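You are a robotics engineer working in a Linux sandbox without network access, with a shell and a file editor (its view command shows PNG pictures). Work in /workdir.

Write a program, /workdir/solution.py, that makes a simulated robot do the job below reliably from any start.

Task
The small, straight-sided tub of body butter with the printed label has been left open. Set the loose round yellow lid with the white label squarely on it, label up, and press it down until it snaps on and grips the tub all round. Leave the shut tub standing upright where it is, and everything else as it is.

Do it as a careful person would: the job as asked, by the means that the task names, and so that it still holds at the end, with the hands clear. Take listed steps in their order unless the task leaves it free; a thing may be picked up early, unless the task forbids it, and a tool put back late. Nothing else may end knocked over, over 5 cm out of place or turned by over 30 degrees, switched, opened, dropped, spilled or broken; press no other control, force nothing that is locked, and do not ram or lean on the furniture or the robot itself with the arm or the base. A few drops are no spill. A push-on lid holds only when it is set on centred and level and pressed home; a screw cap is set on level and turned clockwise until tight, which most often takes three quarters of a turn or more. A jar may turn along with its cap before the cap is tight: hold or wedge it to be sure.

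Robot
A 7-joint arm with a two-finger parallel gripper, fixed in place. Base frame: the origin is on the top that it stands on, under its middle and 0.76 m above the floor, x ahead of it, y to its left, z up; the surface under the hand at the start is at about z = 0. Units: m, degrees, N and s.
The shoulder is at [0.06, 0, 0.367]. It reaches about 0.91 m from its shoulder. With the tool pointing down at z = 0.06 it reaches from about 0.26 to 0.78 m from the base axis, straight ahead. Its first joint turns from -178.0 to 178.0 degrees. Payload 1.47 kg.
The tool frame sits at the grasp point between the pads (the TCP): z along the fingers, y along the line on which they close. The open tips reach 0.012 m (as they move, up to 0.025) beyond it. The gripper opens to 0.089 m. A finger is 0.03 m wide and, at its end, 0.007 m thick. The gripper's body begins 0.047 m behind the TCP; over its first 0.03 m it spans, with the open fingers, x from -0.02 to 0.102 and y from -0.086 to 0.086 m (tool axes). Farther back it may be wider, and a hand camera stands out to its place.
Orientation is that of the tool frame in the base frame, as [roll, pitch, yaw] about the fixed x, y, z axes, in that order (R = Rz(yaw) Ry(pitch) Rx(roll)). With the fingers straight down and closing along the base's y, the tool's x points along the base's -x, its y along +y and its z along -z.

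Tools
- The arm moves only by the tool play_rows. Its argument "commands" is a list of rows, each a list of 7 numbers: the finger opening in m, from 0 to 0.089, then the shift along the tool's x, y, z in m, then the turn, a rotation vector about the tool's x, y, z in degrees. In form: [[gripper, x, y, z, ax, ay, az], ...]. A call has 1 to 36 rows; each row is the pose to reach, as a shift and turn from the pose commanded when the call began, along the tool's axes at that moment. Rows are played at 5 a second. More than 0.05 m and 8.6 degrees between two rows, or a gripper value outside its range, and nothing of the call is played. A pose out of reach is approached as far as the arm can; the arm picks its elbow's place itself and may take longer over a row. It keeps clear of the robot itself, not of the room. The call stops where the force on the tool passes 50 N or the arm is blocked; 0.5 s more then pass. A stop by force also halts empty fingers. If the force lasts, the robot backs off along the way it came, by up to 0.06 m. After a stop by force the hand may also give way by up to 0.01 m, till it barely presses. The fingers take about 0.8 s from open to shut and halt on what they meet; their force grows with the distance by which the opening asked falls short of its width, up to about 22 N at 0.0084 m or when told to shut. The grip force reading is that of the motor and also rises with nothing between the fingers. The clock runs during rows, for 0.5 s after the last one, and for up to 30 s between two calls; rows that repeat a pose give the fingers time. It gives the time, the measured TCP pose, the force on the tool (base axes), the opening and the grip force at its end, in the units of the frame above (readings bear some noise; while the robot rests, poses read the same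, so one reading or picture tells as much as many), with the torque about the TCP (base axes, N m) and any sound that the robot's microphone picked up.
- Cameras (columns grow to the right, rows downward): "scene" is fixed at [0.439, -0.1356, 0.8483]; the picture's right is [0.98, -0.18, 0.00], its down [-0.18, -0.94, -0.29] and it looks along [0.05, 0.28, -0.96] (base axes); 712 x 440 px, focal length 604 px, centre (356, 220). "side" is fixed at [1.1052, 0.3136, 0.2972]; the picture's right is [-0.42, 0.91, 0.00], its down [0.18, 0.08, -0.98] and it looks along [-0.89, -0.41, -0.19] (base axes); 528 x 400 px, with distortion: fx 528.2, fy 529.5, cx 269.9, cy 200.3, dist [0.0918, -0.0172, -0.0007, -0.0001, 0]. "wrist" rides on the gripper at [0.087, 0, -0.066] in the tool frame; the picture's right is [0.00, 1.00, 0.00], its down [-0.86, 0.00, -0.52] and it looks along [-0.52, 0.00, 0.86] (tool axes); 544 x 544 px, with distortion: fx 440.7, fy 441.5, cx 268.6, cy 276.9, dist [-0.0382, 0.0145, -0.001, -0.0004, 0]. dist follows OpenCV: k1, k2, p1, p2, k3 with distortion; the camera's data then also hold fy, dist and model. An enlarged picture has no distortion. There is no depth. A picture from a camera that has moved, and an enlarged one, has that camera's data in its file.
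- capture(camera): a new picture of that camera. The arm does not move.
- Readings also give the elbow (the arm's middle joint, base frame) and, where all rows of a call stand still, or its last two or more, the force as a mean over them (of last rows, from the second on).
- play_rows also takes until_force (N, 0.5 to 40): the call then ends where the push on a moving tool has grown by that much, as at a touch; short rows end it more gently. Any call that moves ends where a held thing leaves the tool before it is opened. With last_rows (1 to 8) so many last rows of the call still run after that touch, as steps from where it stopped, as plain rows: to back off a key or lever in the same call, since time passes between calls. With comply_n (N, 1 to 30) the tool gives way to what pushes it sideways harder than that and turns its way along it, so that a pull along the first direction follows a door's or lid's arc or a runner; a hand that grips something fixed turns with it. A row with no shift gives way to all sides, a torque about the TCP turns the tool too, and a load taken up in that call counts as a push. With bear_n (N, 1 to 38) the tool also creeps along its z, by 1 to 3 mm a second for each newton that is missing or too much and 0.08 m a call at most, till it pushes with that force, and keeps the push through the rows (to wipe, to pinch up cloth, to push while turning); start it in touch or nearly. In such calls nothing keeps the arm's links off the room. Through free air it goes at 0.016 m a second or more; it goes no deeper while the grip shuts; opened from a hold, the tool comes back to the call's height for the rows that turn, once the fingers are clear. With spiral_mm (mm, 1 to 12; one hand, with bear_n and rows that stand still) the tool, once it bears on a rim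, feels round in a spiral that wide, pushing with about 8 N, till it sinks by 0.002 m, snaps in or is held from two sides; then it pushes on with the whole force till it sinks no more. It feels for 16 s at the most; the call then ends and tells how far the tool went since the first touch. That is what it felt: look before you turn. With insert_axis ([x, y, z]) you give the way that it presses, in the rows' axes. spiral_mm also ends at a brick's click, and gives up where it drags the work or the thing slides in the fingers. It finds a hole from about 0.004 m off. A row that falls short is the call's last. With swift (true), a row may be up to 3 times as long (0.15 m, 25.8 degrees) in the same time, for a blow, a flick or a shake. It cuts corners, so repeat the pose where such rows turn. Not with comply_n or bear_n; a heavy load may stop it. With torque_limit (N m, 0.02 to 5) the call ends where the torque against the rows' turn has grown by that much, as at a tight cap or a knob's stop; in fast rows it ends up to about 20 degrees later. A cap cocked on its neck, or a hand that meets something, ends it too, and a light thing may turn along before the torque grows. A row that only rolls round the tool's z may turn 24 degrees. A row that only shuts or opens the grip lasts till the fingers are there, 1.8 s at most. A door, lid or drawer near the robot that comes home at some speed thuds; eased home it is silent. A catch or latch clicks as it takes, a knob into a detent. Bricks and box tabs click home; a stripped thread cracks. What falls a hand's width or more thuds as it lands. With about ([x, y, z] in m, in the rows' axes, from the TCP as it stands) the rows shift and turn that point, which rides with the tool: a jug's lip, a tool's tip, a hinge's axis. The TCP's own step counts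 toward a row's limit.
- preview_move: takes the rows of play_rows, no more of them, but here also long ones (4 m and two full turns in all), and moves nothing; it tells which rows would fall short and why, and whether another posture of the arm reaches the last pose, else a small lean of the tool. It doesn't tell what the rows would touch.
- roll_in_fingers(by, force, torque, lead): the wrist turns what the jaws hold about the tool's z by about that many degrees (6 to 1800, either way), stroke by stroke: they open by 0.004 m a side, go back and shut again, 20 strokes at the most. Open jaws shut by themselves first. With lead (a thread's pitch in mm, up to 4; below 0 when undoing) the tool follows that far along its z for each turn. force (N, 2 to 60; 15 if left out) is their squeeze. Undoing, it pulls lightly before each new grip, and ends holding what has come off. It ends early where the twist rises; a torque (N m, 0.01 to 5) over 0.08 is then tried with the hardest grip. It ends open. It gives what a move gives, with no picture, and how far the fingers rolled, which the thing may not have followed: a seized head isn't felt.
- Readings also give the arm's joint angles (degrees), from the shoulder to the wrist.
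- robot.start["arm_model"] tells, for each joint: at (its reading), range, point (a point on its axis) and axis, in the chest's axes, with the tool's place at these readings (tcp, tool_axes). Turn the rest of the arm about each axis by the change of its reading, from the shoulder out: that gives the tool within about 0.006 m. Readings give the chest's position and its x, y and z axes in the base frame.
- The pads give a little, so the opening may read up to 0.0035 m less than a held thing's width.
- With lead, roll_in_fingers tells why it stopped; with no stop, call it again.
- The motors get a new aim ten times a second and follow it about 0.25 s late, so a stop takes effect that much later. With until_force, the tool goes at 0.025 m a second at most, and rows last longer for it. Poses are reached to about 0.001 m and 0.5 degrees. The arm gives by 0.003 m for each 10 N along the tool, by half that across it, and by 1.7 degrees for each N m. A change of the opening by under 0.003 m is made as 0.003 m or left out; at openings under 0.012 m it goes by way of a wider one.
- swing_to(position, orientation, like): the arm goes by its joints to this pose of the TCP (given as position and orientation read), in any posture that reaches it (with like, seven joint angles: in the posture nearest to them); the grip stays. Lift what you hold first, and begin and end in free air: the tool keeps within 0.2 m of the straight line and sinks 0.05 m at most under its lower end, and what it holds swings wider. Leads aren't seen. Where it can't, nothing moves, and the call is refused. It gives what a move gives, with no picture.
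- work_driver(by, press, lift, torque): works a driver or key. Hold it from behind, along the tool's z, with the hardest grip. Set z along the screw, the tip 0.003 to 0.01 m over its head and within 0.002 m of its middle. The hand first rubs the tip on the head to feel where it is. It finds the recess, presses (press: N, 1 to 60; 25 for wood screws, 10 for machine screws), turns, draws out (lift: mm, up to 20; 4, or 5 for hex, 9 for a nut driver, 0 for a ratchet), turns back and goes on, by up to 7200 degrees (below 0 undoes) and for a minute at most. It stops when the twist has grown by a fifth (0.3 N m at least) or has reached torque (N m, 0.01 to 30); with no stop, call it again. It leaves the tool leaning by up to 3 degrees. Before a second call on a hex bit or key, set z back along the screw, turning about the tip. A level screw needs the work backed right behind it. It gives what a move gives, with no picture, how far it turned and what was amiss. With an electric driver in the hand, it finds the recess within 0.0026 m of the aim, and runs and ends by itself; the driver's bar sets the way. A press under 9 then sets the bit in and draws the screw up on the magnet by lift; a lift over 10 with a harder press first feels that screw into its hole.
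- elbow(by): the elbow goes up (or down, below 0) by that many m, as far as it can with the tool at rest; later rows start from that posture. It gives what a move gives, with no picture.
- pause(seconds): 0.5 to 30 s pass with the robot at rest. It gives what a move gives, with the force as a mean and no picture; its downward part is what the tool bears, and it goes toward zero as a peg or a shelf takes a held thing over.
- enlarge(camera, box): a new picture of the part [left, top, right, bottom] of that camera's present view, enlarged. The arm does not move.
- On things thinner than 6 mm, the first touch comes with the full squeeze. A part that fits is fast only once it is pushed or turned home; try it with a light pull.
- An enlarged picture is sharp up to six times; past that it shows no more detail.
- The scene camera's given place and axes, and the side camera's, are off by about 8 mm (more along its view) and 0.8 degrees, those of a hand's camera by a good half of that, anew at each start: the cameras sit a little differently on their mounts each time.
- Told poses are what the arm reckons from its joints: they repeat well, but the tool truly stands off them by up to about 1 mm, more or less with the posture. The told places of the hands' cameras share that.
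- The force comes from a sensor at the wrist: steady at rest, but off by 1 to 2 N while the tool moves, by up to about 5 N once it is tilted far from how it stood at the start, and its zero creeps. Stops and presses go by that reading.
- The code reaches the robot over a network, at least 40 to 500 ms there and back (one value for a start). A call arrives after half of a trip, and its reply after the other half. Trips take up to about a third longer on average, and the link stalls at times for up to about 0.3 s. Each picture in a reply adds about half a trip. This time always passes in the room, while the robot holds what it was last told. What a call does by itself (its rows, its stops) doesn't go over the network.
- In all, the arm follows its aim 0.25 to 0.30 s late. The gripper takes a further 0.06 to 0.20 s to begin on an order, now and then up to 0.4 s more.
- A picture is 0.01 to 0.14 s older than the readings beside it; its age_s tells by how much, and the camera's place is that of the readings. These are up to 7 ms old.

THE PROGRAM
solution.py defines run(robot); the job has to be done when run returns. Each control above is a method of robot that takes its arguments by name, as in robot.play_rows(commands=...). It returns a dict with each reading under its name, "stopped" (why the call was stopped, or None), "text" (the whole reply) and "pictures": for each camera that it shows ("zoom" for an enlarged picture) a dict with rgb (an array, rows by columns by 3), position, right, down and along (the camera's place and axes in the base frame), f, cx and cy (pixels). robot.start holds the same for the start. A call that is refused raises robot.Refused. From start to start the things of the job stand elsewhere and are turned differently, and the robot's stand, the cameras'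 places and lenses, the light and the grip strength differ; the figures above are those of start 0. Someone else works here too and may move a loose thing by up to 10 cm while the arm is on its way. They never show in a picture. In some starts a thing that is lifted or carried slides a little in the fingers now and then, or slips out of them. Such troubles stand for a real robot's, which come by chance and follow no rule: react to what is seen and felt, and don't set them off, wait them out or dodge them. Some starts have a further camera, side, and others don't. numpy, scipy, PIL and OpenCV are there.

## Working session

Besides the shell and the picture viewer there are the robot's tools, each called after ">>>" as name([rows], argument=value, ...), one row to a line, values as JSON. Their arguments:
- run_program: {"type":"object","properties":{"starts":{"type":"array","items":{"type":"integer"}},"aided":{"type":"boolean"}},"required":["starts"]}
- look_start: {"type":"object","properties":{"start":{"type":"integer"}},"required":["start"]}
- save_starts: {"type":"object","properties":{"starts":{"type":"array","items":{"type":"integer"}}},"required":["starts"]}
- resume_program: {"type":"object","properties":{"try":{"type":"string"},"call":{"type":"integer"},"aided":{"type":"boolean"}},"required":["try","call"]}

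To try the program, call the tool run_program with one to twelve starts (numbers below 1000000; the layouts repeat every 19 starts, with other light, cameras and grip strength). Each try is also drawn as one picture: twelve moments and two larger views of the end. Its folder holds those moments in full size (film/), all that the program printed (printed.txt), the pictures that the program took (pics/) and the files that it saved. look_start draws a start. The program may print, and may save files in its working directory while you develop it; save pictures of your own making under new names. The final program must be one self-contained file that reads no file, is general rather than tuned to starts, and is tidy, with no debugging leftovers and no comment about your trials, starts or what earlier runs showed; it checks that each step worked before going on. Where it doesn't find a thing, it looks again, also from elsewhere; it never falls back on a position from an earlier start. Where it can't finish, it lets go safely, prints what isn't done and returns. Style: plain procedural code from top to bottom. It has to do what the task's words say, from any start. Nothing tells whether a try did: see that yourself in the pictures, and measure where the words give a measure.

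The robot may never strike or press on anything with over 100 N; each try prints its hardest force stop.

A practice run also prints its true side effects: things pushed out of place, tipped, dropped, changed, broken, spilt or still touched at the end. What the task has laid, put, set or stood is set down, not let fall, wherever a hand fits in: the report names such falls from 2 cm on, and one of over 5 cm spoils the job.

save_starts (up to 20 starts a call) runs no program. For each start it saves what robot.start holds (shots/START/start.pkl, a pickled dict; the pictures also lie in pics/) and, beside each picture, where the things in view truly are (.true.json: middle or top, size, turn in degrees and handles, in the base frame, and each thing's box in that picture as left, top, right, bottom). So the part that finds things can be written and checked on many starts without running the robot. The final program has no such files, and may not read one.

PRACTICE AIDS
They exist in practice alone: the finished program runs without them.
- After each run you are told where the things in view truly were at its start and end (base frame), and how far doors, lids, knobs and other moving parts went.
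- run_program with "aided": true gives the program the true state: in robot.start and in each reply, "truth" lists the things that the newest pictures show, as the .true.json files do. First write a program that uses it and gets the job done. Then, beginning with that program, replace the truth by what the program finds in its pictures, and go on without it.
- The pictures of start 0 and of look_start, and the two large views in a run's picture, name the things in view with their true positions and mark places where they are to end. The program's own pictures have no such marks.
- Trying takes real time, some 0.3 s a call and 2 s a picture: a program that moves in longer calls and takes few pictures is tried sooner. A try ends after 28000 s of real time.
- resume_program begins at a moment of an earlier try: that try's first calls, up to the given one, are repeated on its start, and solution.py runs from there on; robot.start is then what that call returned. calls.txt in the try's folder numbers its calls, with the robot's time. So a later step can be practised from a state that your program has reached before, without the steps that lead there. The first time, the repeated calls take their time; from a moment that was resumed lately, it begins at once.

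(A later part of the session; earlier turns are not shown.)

```bash
cd /workdir && cat core.py
```

```text
"""Set the yellow lid on the open tub of body butter and press it home.

The hand's camera is calibrated on the lid, and the tub is found. Then each round begins with a
look at the lid. If it is not seated on the tub, it is picked up and set on; if it is, it is
pressed in its middle and then tried with a light pull. The dict "arm" carries the robot, its
latest reading and where the things were last seen.
"""
import cv2
import numpy as np
from scipy.ndimage import gaussian_filter1d
from scipy.optimize import least_squares
from scipy.spatial.transform import Rotation

# The things (m). A lid's place is the middle of its underside, the tub's the middle of its rim.
LID_RADIUS, LID_HEIGHT = 0.036, 0.010
LABEL_HEIGHT = 0.0076
LABEL_BAND = (0.0222, 0.0255)       # inner and outer radius of the label's brown border
TUB_HEIGHT, MOUTH_RADIUS = 0.049, 0.0305
SEAT_HEIGHT = 0.0448                # the lid's underside when it lies loose on the tub
LEANING = 25                        # degrees: a lid tilted more is laid flat before it is set on

# The hand (m): openings, and how far the fingertips reach beyond the TCP round the lid and shut.
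OPEN, HOLD, SHUT = 0.089, 0.060, 0.0
TIP_HOLD, TIP_SHUT = 0.018, 0.025

# The arm (m): where its first axis stands, how near to that a raised hand may come, and how far
# from it the arm moves freely.
COLUMN, ELBOW_ROOM, STRETCHED = np.array([0.06, 0.0]), 0.32, 0.38
CARRY_HEIGHT, LOOK_HEIGHT, SEARCH_HEIGHT = 0.105, 0.17, 0.28

# Places from which the hand's camera searches the table.
LOOKOUTS = [(0.37, -0.26), (0.27, 0.32), (0.64, 0.23), (0.67, -0.12), (0.44, 0.08)]

UP = np.array([0.0, 0.0, 1.0])
CELL = 0.002                        # the grid of a top view
ANGLES = np.linspace(0, 2 * np.pi, 240, endpoint=False)


# ---------------------------------------------------------------- cameras

def project(cam, points):
    """Pixels of points in the base frame; nan for those far outside the view."""
    d = np.asarray(points, float) - cam["position"]
    depth = d @ cam["along"]
    depth = np.where(depth > 0.01, depth, np.nan)
    x, y = d @ cam["right"] / depth, d @ cam["down"] / depth
    k1, k2, p1, p2, k3 = cam.get("dist", np.zeros(5))
    r2 = x * x + y * y
    r2 = np.where(r2 < 1.5, r2, np.nan)
    k = 1 + r2 * (k1 + r2 * (k2 + r2 * k3))
    u = x * k + 2 * p1 * x * y + p2 * (r2 + 2 * x * x)
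    v = y * k + 2 * p2 * x * y + p1 * (r2 + 2 * y * y)
    return np.stack([cam["cx"] + cam["f"] * u, cam["cy"] + cam.get("fy", cam["f"]) * v], -1)


def rays(cam, pixels):
    """Directions in the base frame in which the camera sees these pixels."""
    matrix = np.array([[cam["f"], 0, cam["cx"]], [0, cam.get("fy", cam["f"]), cam["cy"]], [0, 0, 1]])
    dist = np.asarray(cam.get("dist", np.zeros(5)), float)
    xy = cv2.undistortPoints(np.asarray(pixels, float).reshape(-1, 1, 2), matrix, dist).reshape(-1, 2)
    return xy[:, :1] * cam["right"] + xy[:, 1:] * cam["down"] + cam["along"]


def sample(image, pixels):
    """The image's values at a two-dimensional array of pixels; nan outside the image."""
    p = np.nan_to_num(pixels, nan=-99.0).astype(np.float32)
    return cv2.remap(image, p[..., 0], p[..., 1], cv2.INTER_LINEAR,
                     borderMode=cv2.BORDER_CONSTANT, borderValue=(np.nan,) * 3)


def camera_axes(cam):
    return np.stack([cam["right"], cam["down"], cam["along"]], 1)


def corrected(cam, error):
    """The picture with its camera shifted by error[:3] and turned by error[3:], in its own axes."""
    axes = camera_axes(cam)
    right, down, along = (axes @ Rotation.from_rotvec(error[3:]).as_matrix()).T
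    return dict(cam, position=cam["position"] + axes @ error[:3], right=right, down=down, along=along)


def colours(cam):
    return cv2.GaussianBlur(cam["rgb"].astype(np.float32), (0, 0), 0.8)


def yellowness(rgb):
    return np.log((rgb[..., 0] + rgb[..., 1]) / 2 + 4) - np.log(rgb[..., 2] + 4)


def redness(rgb):
    return np.log(rgb[..., 0] + 4) - np.log(rgb[..., 1] + 4)


# ---------------------------------------------------------------- spotting the things from afar

def top_view(cam, z):
    """A grid on the level plane z, cut to what the camera sees, and the colours on it."""
    x, y = np.meshgrid(np.arange(-0.1, 0.95, CELL), np.arange(-0.8, 0.8, CELL), indexing="ij")
    grid = np.stack([x, y, np.full_like(x, z)], -1)
    rgb = sample(colours(cam), project(cam, grid))
    seen = np.isfinite(rgb[..., 0])
    part = np.ix_(seen.any(1), seen.any(0)) if seen.any() else np.s_[:, :]
    return grid[part], rgb[part]


def ring_means(values, inner, outer, sectors=1):
    """For each cell of a top view, the mean over each sector of a ring around it."""
    n = int(outer / CELL) + 1
    a, b = np.mgrid[-n:n + 1, -n:n + 1] * CELL
    ring = (np.hypot(a, b) >= inner) & (np.hypot(a, b) <= outer)
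    sector = np.floor(np.arctan2(a, b) / (2 * np.pi) % 1 * sectors)
    seen = np.isfinite(values).astype(np.float32)
    values = np.nan_to_num(values).astype(np.float32)
    means = []
    for k in range(sectors):
        kernel = (ring & (sector == k)).astype(np.float32)
        kernel /= kernel.sum()
        share = cv2.filter2D(seen, -1, kernel, borderType=cv2.BORDER_CONSTANT)
        total = cv2.filter2D(values, -1, kernel, borderType=cv2.BORDER_CONSTANT)
        means.append(np.where(share > 0.6, total / np.maximum(share, 0.6), np.nan))
    return np.array(means)


def peaks(grid, score, least):
    """The places (x, y) of the two best scores above least, the best first."""
    score = np.nan_to_num(score, nan=-9.0)
    score[np.hypot(grid[..., 0], grid[..., 1]) > 0.85] = -9
    places = []
    while len(places) < 2 and score.max() > least:
        best = grid[np.unravel_index(score.argmax(), score.shape)]
        places.append(best[:2])
        score[np.linalg.norm(grid - best, axis=-1) < 0.05] = -9
    return places


def spot_lid(cam):
    """Places of yellow rings as large as the lid, with no yellow within or around them."""
    grid, rgb = top_view(cam, LID_HEIGHT)
    yellow = np.clip((yellowness(rgb) - 0.4) / 0.35, 0, 1) * (np.abs(redness(rgb) - 0.2) < 0.3)
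    ring = np.sort(np.nan_to_num(ring_means(yellow, 0.028, 0.034, 8)), 0)[1:4].mean(0)
    return peaks(grid, ring - ring_means(yellow, 0, 0.018)[0] - ring_means(yellow, 0.042, 0.05)[0], 0.25)


def spot_tub(cam):
    """Places of even, cream-coloured discs as large as the tub's mouth."""
    grid, rgb = top_view(cam, TUB_HEIGHT - 0.008)
    yellow, red = yellowness(rgb), redness(rgb)
    quarters = ring_means(yellow, 0, 0.022, 4)
    around = np.sort(ring_means(yellow, 0.034, 0.044, 8), 0)
    mean = ring_means(yellow, 0, 0.022)[0]
    spread = np.sqrt(np.maximum(ring_means(yellow ** 2, 0, 0.022)[0] - mean ** 2, 0))
    tint = ring_means(red, 0, 0.022)[0] - ring_means(red, 0.034, 0.044)[0]
    score = quarters.min(0) - around[5] - (around[5] - around[1]) - spread - np.abs(tint - 0.03)
    return peaks(grid, np.where(mean - around[3] < 0.5, score, np.nan), 0.04)


# ---------------------------------------------------------------- measuring them from close by

def spokes(normal):
    """Unit vectors all round a circle with this normal."""
    first = np.cross([0, 1, 0], normal)
    first /= np.linalg.norm(first)
    return np.outer(np.cos(ANGLES), first) + np.outer(np.sin(ANGLES), np.cross(normal, first))


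def edge_pixels(cam, image, centre, normal, radius, reach):
    """On each spoke of a circle, the pixel within reach where the image brightens outward; or nan."""
    radii = radius + np.arange(-reach - 0.0008, reach + 0.00085, 0.0001)
    pixels = project(cam, centre + spokes(normal)[:, None] * radii[:, None])
    slope = gaussian_filter1d(sample(image, pixels), 2.5, axis=1, order=1, radius=8)
    slope, pixels = np.nan_to_num(slope[:, 8:-8], nan=-9.0), pixels[:, 8:-8]
    n, k = np.arange(len(slope)), slope[:, 1:-1].argmax(1) + 1
    before, peak, after = slope[n, k - 1], slope[n, k], slope[n, k + 1]
    shift = 0.5 * (before - after) / np.minimum(before - 2 * peak + after, -1e-9)
    points = pixels[n, k] + shift[:, None] * (pixels[n, k + 1] - pixels[n, k - 1]) / 2
    good = (peak > np.maximum(before, after)) & (np.minimum(before, after) > 0)
    good &= peak > 0.2 * np.percentile(peak, 90)
    return np.where(good[:, None], points, np.nan)


def off_circle(cam, directions, centre, normal, radius):
    """By how many mm rays miss a circle, in its plane."""
    reach = (centre - cam["position"]) @ normal / (directions @ normal)
    points = cam["position"] + directions * reach[:, None]
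    return (np.linalg.norm(points - centre, axis=1) - radius) * 1000


def fit_circle(cam, directions, radius, centre, normal, tolerance):
    """The centre and normal of the circle that the rays meet, and how many do so.

    A circle looks the same in two mirrored poses. The fit starts from the one in which a lid would
    rest on the table, or else from the more level one.
    """
    def likelihood(n):
        lowest = centre[2] - LABEL_HEIGHT * n[2] - LID_RADIUS * np.hypot(*n[:2])
        return abs(lowest) < 0.005, n[2]

    def unpack(x):
        return x[:3], np.r_[x[3:], 1] / np.linalg.norm(np.r_[x[3:], 1])

    sight = (cam["position"] - centre) / np.linalg.norm(cam["position"] - centre)
    normal = max(normal, 2 * (normal @ sight) * sight - normal, key=likelihood)
    fit = least_squares(lambda x: off_circle(cam, directions, *unpack(x), radius),
                        np.r_[centre, normal[:2] / normal[2]], loss="cauchy", f_scale=tolerance,
                        x_scale=[0.001] * 3 + [0.02] * 2, max_nfev=60)
    return *unpack(fit.x), np.sum(np.abs(fit.fun) < 2 * tolerance)


def label_outlines(cam):
    """Rough centres and normals of the round holes in the picture's yellow areas."""
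    rgb = colours(cam)
    yellow = ((yellowness(rgb) > 0.62) & (np.abs(redness(rgb) - 0.18) < 0.25)).astype(np.uint8)
    yellow = cv2.morphologyEx(yellow, cv2.MORPH_CLOSE, np.ones((3, 3)))
    contours, links = cv2.findContours(yellow, cv2.RETR_CCOMP, cv2.CHAIN_APPROX_NONE)
    outlines = []
    for k, contour in enumerate(contours):
        if links[0, k, 3] < 0 or cv2.contourArea(contour) < 1500:
            continue
        directions = rays(cam, contour[::3, 0])
        flat = directions[:, :2] / -directions[:, 2:]
        a, b, c = np.linalg.lstsq(np.c_[2 * flat, np.ones(len(flat))], (flat ** 2).sum(1), rcond=None)[0]
        centre = cam["position"] + np.array([a, b, -1]) * LABEL_BAND[1] / np.sqrt(c + a * a + b * b)
        outlines.append(fit_circle(cam, directions, LABEL_BAND[1], centre, UP, 0.5)[:2])
    return outlines


def measure_lid(cam, expected=None):
    """The lid's place and normal from the middle line of its label's brown border, or None."""
    starts = label_outlines(cam)
    if expected is not None:
        starts.append((expected[0] + LABEL_HEIGHT * expected[1], expected[1]))
    green = np.ascontiguousarray(colours(cam)[..., 1])
    for centre, normal in starts:
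        for reach in (0.003, 0.002, 0.001):
            line = (edge_pixels(cam, -green, centre, normal, LABEL_BAND[0], reach)
                    + edge_pixels(cam, green, centre, normal, LABEL_BAND[1], reach)) / 2
            line, hits = line[np.isfinite(line[:, 0])], 0
            if len(line) < len(ANGLES) / 4:
                break
            centre, normal, hits = fit_circle(cam, rays(cam, line), np.mean(LABEL_BAND), centre, normal, 0.2)
        if hits > len(ANGLES) / 2:
            return centre - LABEL_HEIGHT * normal, normal
    return None


def measure_tub(cam, near):
    """The middle of the tub's rim, if it is in the picture within 2 cm of near (x, y); or None."""
    rgb = colours(cam)
    hidden = cv2.dilate((yellowness(rgb) > 0.62).astype(np.uint8), np.ones((7, 7))) > 0
    blue = np.where(hidden, np.nan, rgb[..., 2])
    shifts = np.mgrid[-20:21, -20:21, 0:1].reshape(3, -1).T * 0.001
    centres = np.r_[near[:2], TUB_HEIGHT] + shifts
    inside, outside = (sample(blue, project(cam, centres[:, None] + spokes(UP)[::2] * (MOUTH_RADIUS + d)))
                       for d in (-0.001, 0.001))
    contrast = np.nan_to_num(np.log((outside + 10) / (inside + 10)))
    centre = centres[np.clip(contrast, -0.1, 0.4).sum(1).argmax()]
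    for reach in (0.002, 0.0012):
        edge = edge_pixels(cam, blue, centre, UP, MOUTH_RADIUS, reach)
        edge = edge[np.isfinite(edge[:, 0])]
        if len(edge) < len(ANGLES) / 4:
            return None
        edge = rays(cam, edge)
        fit = least_squares(lambda xy: off_circle(cam, edge, np.r_[xy, TUB_HEIGHT], UP, MOUTH_RADIUS),
                            centre[:2], loss="cauchy", f_scale=0.2, x_scale=0.001)
        centre = np.r_[fit.x, TUB_HEIGHT]
    return centre if np.sum(np.abs(fit.fun) < 0.4) >= max(len(ANGLES) / 4, 0.6 * len(edge)) else None


def tilt(normal):
    return np.degrees(np.arccos(np.clip(normal[2], -1, 1)))


def middle(lid):
    return lid[0] + LID_HEIGHT / 2 * lid[1]


def seated(lid):
    return abs(lid[0][2] - SEAT_HEIGHT) < 0.0028 and tilt(lid[1]) < 2.5


# ---------------------------------------------------------------- moving the arm

def pose(arm):
    reading = arm["reading"]
    return np.array(reading["position"]), Rotation.from_euler("xyz", reading["orientation"], degrees=True)


def distance(place):
    return np.linalg.norm(place[:2] - COLUMN)


def bearing(place):
    return np.degrees(np.arctan2(place[1] - COLUMN[1], place[0] - COLUMN[0]))


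def heading(yaw):
    return np.array([np.cos(np.radians(yaw)), np.sin(np.radians(yaw))])


def kept_out(place, least):
    """The place (x, y), moved out from the column if it is nearer to it than least."""
    return COLUMN + max(distance(place), least) * heading(bearing(place))


def pointing_down(yaw):
    """The tool's orientation with the fingers down and the camera on the side of heading(yaw)."""
    return Rotation.from_euler("xyz", [180, 0, yaw], degrees=True)


def present_yaw(arm):
    """The tool's yaw, counted in the turn that the last joint is in."""
    reading = arm["reading"]
    about = bearing(reading["position"]) - reading["joint angles"][6]
    return about + (reading["orientation"][2] - about + 180) % 360 - 180


def play(arm, rows, **options):
    carrying = holding(arm)
    arm["reading"] = arm["robot"].play_rows(commands=rows, **options)
    if carrying:
        arm["lid"] = pose(arm)[0][:2]


def go(arm, position, rotation=None, step=0.03, **options):
    """Move straight, by step a row, and come to rest; tell whether the tool got there unhindered.

    Where the arm halts by itself to keep clear of its own body, the move is taken up again.
    """
    for _ in range(3):
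        here, turned = pose(arm)
        shift = turned.inv().apply(position - here)
        turn = np.zeros(3) if rotation is None else (turned.inv() * rotation).as_rotvec(degrees=True)
        count = int(np.clip(np.ceil(max(np.linalg.norm(shift) / step, np.linalg.norm(turn) / 8)), 1, 34))
        rows = [[arm["grip"], *(np.r_[shift, turn] * k / count).tolist()] for k in range(1, count + 1)]
        play(arm, rows + rows[-1:] * 2, **options)
        if "near the robot's body" not in (arm["reading"]["stopped"] or ""):
            break
    return not arm["reading"]["stopped"] and np.linalg.norm(pose(arm)[0] - position) < 0.005


def rise_to(arm, z):
    here = pose(arm)[0]
    if here[2] < z - 0.003:
        go(arm, np.r_[here[:2], z], step=0.015)


def sink_to(arm, z, step, force):
    """Go straight down, but only till the push has grown by force."""
    go(arm, np.r_[pose(arm)[0][:2], z], step=step, until_force=force)


def go_round(arm, xy, z, yaw):
    """Go round the robot's column to a place, fingers down; tell whether the tool got there."""
    rise_to(arm, min(z, CARRY_HEIGHT))
    here = pose(arm)[0]
    start = np.array([distance(here), bearing(here), here[2], present_yaw(arm)])
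    change = np.array([distance(xy), bearing(xy), z, yaw]) - start
    legs = int(np.ceil(max(abs(change[1]) / 35, abs(change[3]) / 100, 1)))
    for leg in range(1, legs + 1):
        radius, angle, height, turn = start + change * leg / legs
        arrived = go(arm, np.r_[COLUMN + radius * heading(angle), height], pointing_down(turn))
    return arrived


def travel(arm, xy, z, yaw):
    """Bring the hand to a place, fingers down; tell whether it got there.

    A raised hand stays away from the column, or the elbow would swing out behind the robot. An arm
    that is too cramped for the move is stretched out first.
    """
    xy = kept_out(xy, np.interp(z, [0.10, 0.15], [0.2, ELBOW_ROOM]))
    if go_round(arm, xy, z, yaw):
        return True
    here = pose(arm)[0]
    if arm["reading"]["stopped"] or distance(here) > STRETCHED:
        return False
    go(arm, np.r_[kept_out(here, STRETCHED), max(here[2], CARRY_HEIGHT)])
    arm["reading"] = arm["robot"].elbow(by=0.2)
    return go_round(arm, xy, z, yaw)


def set_grip(arm, opening):
    """Move the fingers. A hold is eased in stages, so as not to jolt the lid."""
    if arm["grip"] != opening:
        stages = [HOLD + 0.004 * k for k in range(1, 5)] if holding(arm) else []
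        arm["grip"] = opening
        play(arm, [[width, 0, 0, 0, 0, 0, 0] for width in stages + [opening] * 2])


def holding(arm):
    return arm["grip"] == HOLD and arm["reading"]["opening"] > HOLD + 0.003


def upward_force(arm):
    arm["reading"] = arm["robot"].pause(seconds=1.0)
    return arm["reading"]["mean force"][2]


def look(arm, camera="wrist"):
    picture = arm["robot"].capture(camera=camera)["pictures"][camera]
    return corrected(picture, arm["camera error"]) if camera == "wrist" else picture


# ---------------------------------------------------------------- finding the things

def likely_places(arm, name, spot):
    """Where a thing was last seen, then whatever the cameras show of it from ever new lookouts."""
    if arm[name] is not None:
        yield arm[name]
    for lookout in [None, pose(arm)[0]] + LOOKOUTS:
        if lookout is not None:
            travel(arm, lookout, SEARCH_HEIGHT, bearing(lookout))
        for picture in [look(arm), look(arm, "scene")]:
            yield from spot(picture)


def find_lid(arm):
    """Bring the hand over the lid and return the lid's place and normal.

    Each place is viewed from three sides, since a lid that leans shows its label to one side only.
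    """
    for place in likely_places(arm, "lid", spot_lid):
        for turn in (0, 120, -120):
            travel(arm, place, LOOK_HEIGHT, bearing(place) + turn)
            lid = measure_lid(look(arm))
            if lid:
                arm["lid"] = lid[0][:2]
                return lid
    raise RuntimeError("the lid is nowhere to be seen with its label up")


def see_tub(arm, picture, place):
    """The middle of the tub's rim, if the picture shows it at this place or any other; or None."""
    for near in [place] + spot_tub(picture):
        tub = measure_tub(picture, near)
        if tub is not None:
            arm["tub"] = tub[:2]
            return tub
    return None


def find_tub(arm):
    """Bring the empty hand over the open tub and note where it stands."""
    for place in likely_places(arm, "tub", spot_tub):
        travel(arm, place, LOOK_HEIGHT, bearing(place))
        if see_tub(arm, look(arm), place) is not None:
            return
    raise RuntimeError("the open tub is nowhere to be seen")


def calibrate(arm):
    """Work out how the hand's camera sits on its mount from views of the lid lying on the table."""
    def misfit(x, views):
        terms = [x[:3] / 0.008, x[3:6] / 0.01]
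        for cam, (place, normal) in views:
            true = corrected(cam, x[:6])
            turn = camera_axes(true) @ camera_axes(cam).T
            terms.append((true["position"] + turn @ (place - cam["position"]) - [*x[6:], 0]) / 0.0003)
            terms.append((turn @ normal)[:2] / 0.003)
        return np.concatenate(terms)

    for _ in range(4):
        place = find_lid(arm)[0]
        views = []
        for turn, z in [(45, 0.13), (-45, 0.13), (0, 0.15), (0, 0.085)]:
            travel(arm, place, z, bearing(place) + turn)
            picture = look(arm)
            lid = measure_lid(picture)
            if not lid or np.linalg.norm(lid[0] - place) > 0.03:
                break
            views.append((picture, lid))
        else:
            fit = least_squares(misfit, np.r_[np.zeros(6), place[:2]], x_scale=0.001, args=(views,))
            if np.abs(fit.fun).max() < 5:
                arm["camera error"], arm["free place"] = fit.x[:6], fit.x[6:]
                return
    raise RuntimeError("the views of the lid do not agree with each other")


# ---------------------------------------------------------------- the steps of the job

def grasp_yaws(arm, cam, lid):
    """Yaws for taking the lid, those with the most room for fingers and camera first.

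    A lid that leans is taken with the camera in front of its label.
    """
    place, normal = lid
    if tilt(normal) > LEANING:
        x, y = np.transpose([place[:2] - arm["tub"], normal[:2]])
        turns = (np.degrees(np.arctan2(y, x)) - bearing(place) + 180) % 360 - 180
        return bearing(place) + np.clip(turns, -170, 170)
    along, across = np.meshgrid(np.linspace(-0.02, 0.02, 15), np.linspace(0.043, 0.064, 8))
    along, across = np.vstack([along, along]), np.vstack([across, -across])
    yaws = bearing(place) + np.arange(-90, 91, 15)
    image, patches = np.log(colours(cam) + 20), []
    for yaw in yaws:
        xy = place[:2] + along[..., None] * heading(yaw) + across[..., None] * heading(yaw + 90)
        patches.append(sample(image, project(cam, np.dstack([xy, np.zeros_like(along)]))))
    bare = np.nanmedian(np.reshape(patches, (-1, 3)), 0)
    costs = []
    for yaw, patch in zip(yaws, patches):
        cost = np.mean(np.abs(patch - bare).max(-1) > 0.25) + abs(yaw - bearing(place)) / 2000
        cost += 5 * abs(normal[:2] @ heading(yaw + 90))
        if place[2] < TUB_HEIGHT - 0.015:
            for part in (0.06 * heading(yaw + 90), 0.06 * heading(yaw - 90), 0.05 * heading(yaw)):
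                cost += 20 * max(0, 0.075 - np.linalg.norm(place[:2] + part - arm["tub"]))
        costs.append(cost)
    return yaws[np.argsort(costs)]


def straddle_lid(arm, lid, yaw):
    """Lower the open fingers on both sides of the lid; tell whether it is between them."""
    if not travel(arm, lid[0], max(lid[0][2] + 0.05, 0.09), yaw):
        return False
    seen = measure_lid(look(arm))
    if not seen or np.linalg.norm(middle(seen) - middle(lid)) > 0.008:
        return False
    if abs(seen[1][:2] @ heading(yaw + 90)) > 0.4:
        return False
    grasp = np.r_[middle(seen)[:2], max(middle(seen)[2] - 0.004, 0.001) + TIP_HOLD]
    for gap, step in [(0.015, 0.004), (0, 0.0015)]:
        if not go(arm, grasp + gap * UP, pointing_down(yaw), step, until_force=4):
            return False
    seen = measure_lid(look(arm), seen)
    return bool(seen) and np.linalg.norm((middle(seen) - pose(arm)[0])[:2]) < 0.005


def pick_lid(arm, lid):
    """Take the lid by its edge and lift it."""
    yaws = grasp_yaws(arm, look(arm), lid)
    yaw = next((y for y in yaws if all(abs(y - bad) > 20 for bad in arm["bad yaws"])), yaws[0])
    arm["bad yaws"].append(yaw)
    if straddle_lid(arm, lid, yaw):
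        set_grip(arm, HOLD)
    if holding(arm):
        arm["bad yaws"].clear()
        rise_to(arm, CARRY_HEIGHT)


def put_lid_back(arm):
    """Lay the held lid on the table where it first lay."""
    travel(arm, arm["free place"], CARRY_HEIGHT, bearing(arm["free place"]))
    sink_to(arm, TIP_HOLD + 0.001, 0.003, 12)
    set_grip(arm, OPEN)


def aim_lid(arm, lid, place, normal):
    """The tool's pose that brings the held lid to this place and normal."""
    here, turned = pose(arm)
    turn = Rotation.align_vectors([normal], [lid[1]])[0]
    return place - turn.apply(lid[0] - here), turn * turned


def guide_lid(arm, lid, path):
    """Lead the held lid gently along a path of (place, normal, step); tell whether it is still held."""
    poses = [(*aim_lid(arm, lid, place, normal), step) for place, normal, step in path]
    for position, rotation, step in poses:
        if holding(arm):
            go(arm, position, rotation, step, until_force=3)
    return holding(arm)


def carry_lid(arm):
    """Bring the held lid over the tub's place; tell whether it got there.

    It crosses the rim low: from higher up it would turn over if it slipped and struck the rim.
    """
    away = pose(arm)[0][:2] - arm["tub"]
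    if np.linalg.norm(away) > 0.08:
        beside = kept_out(arm["tub"] + 0.08 * away / np.linalg.norm(away), ELBOW_ROOM)
        travel(arm, beside, CARRY_HEIGHT, bearing(arm["tub"]))
    if not holding(arm):
        return False
    lid = measure_lid(look(arm))
    if not lid or tilt(lid[1]) > LEANING:
        put_lid_back(arm)
        return False
    path = [(lid[0][:2], 0.007), (arm["tub"], 0.007), (arm["tub"], 0.035)]
    return guide_lid(arm, lid, [(np.r_[xy, TUB_HEIGHT + up], UP, 0.005) for xy, up in path])


def set_lid_on(arm):
    """Set the lid that is held over the tub onto it, and let go of it if it is seated.

    The lid fits more closely than the arm can aim. So its far edge is dipped beyond the rim and
    drawn back against the tub, which centres the two, and only then is it levelled and lowered
    till it is felt to rest.
    """
    picture = look(arm)
    lid, tub = measure_lid(picture), see_tub(arm, picture, arm["tub"])
    if tub is None:
        put_lid_back(arm)
        find_tub(arm)
        return
    if not lid or np.linalg.norm((tub - lid[0])[:2]) > 0.006:
        return
    ahead = np.r_[heading(present_yaw(arm)), 0]
    dipped = UP + 0.11 * ahead
    seat = np.r_[tub[:2], SEAT_HEIGHT] - 0.003 * ahead
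    path = [(tub + 0.0025 * ahead + 0.008 * UP, dipped, 0.004),
            (tub + 0.0025 * ahead + 0.0005 * UP, dipped, 0.0006),
            (tub - 0.002 * ahead + 0.0005 * UP, dipped, 0.0006),
            (seat, UP, 0.0004),
            (seat - 0.003 * UP, UP, 0.0004)]
    if not guide_lid(arm, lid, path):
        return
    lid = measure_lid(look(arm))
    if lid and seated(lid):
        set_grip(arm, OPEN)


def press_lid(arm, lid, force):
    """Press the lid's middle with the shut fingertips; tell whether it was pressed."""
    touch = lid[0] + (LID_HEIGHT + TIP_SHUT) * UP
    set_grip(arm, SHUT)
    go(arm, touch + 0.015 * UP, pointing_down(present_yaw(arm)), step=0.015)
    go(arm, touch + 0.003 * UP, step=0.002, until_force=3)
    seen = measure_lid(look(arm), lid)
    centred = bool(seen) and seated(seen) and np.linalg.norm(seen[0][:2] - pose(arm)[0][:2]) < 0.003
    if centred:
        sink_to(arm, touch[2] - 0.024, 0.0008, force)
    go(arm, touch + 0.02 * UP, step=0.008)
    set_grip(arm, OPEN)
    return centred


def lid_holds(arm):
    """Pull lightly at the lid; tell whether the tub's weight comes with it."""
    lid = measure_lid(look(arm))
    if not lid or not seated(lid) or not straddle_lid(arm, lid, present_yaw(arm)):
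        return False
    unloaded = upward_force(arm)
    set_grip(arm, HOLD)
    here = pose(arm)[0]
    go(arm, here + 0.004 * UP, step=0.002)
    weight = unloaded - upward_force(arm)
    sink_to(arm, here[2] - 0.001, 0.0006, 4)
    set_grip(arm, OPEN)
    print(f"At a light pull the lid bears {weight:.1f} N.")
    return weight > 0.9


def shut_tub(arm):
    arm["reading"] = arm["robot"].elbow(by=0.2)
    calibrate(arm)
    find_tub(arm)
    force = 20
    for _ in range(20):
        if holding(arm):
            if carry_lid(arm):
                set_lid_on(arm)
            continue
        set_grip(arm, OPEN)
        lid = find_lid(arm)
        if not seated(lid):
            pick_lid(arm, lid)
        elif press_lid(arm, lid, force):
            if lid_holds(arm) and seated(find_lid(arm)):
                return
            force = 30
    raise RuntimeError("the lid would not go on and hold")


def run(robot):
    scene = robot.start["pictures"]["scene"]
    arm = {"robot": robot, "reading": robot.start, "grip": OPEN, "camera error": np.zeros(6),
           "lid": next(iter(spot_lid(scene)), None), "tub": next(iter(spot_tub(scene)), None),
           "bad yaws": []}
    try:
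        shut_tub(arm)
        print("Done: the lid is snapped onto the tub.")
    except (RuntimeError, robot.Refused) as trouble:
        print(f"Not done: the tub is not shut, because {trouble}.")
        if holding(arm):
            put_lid_back(arm)
        set_grip(arm, OPEN)
        travel(arm, pose(arm)[0], LOOK_HEIGHT, present_yaw(arm))
```

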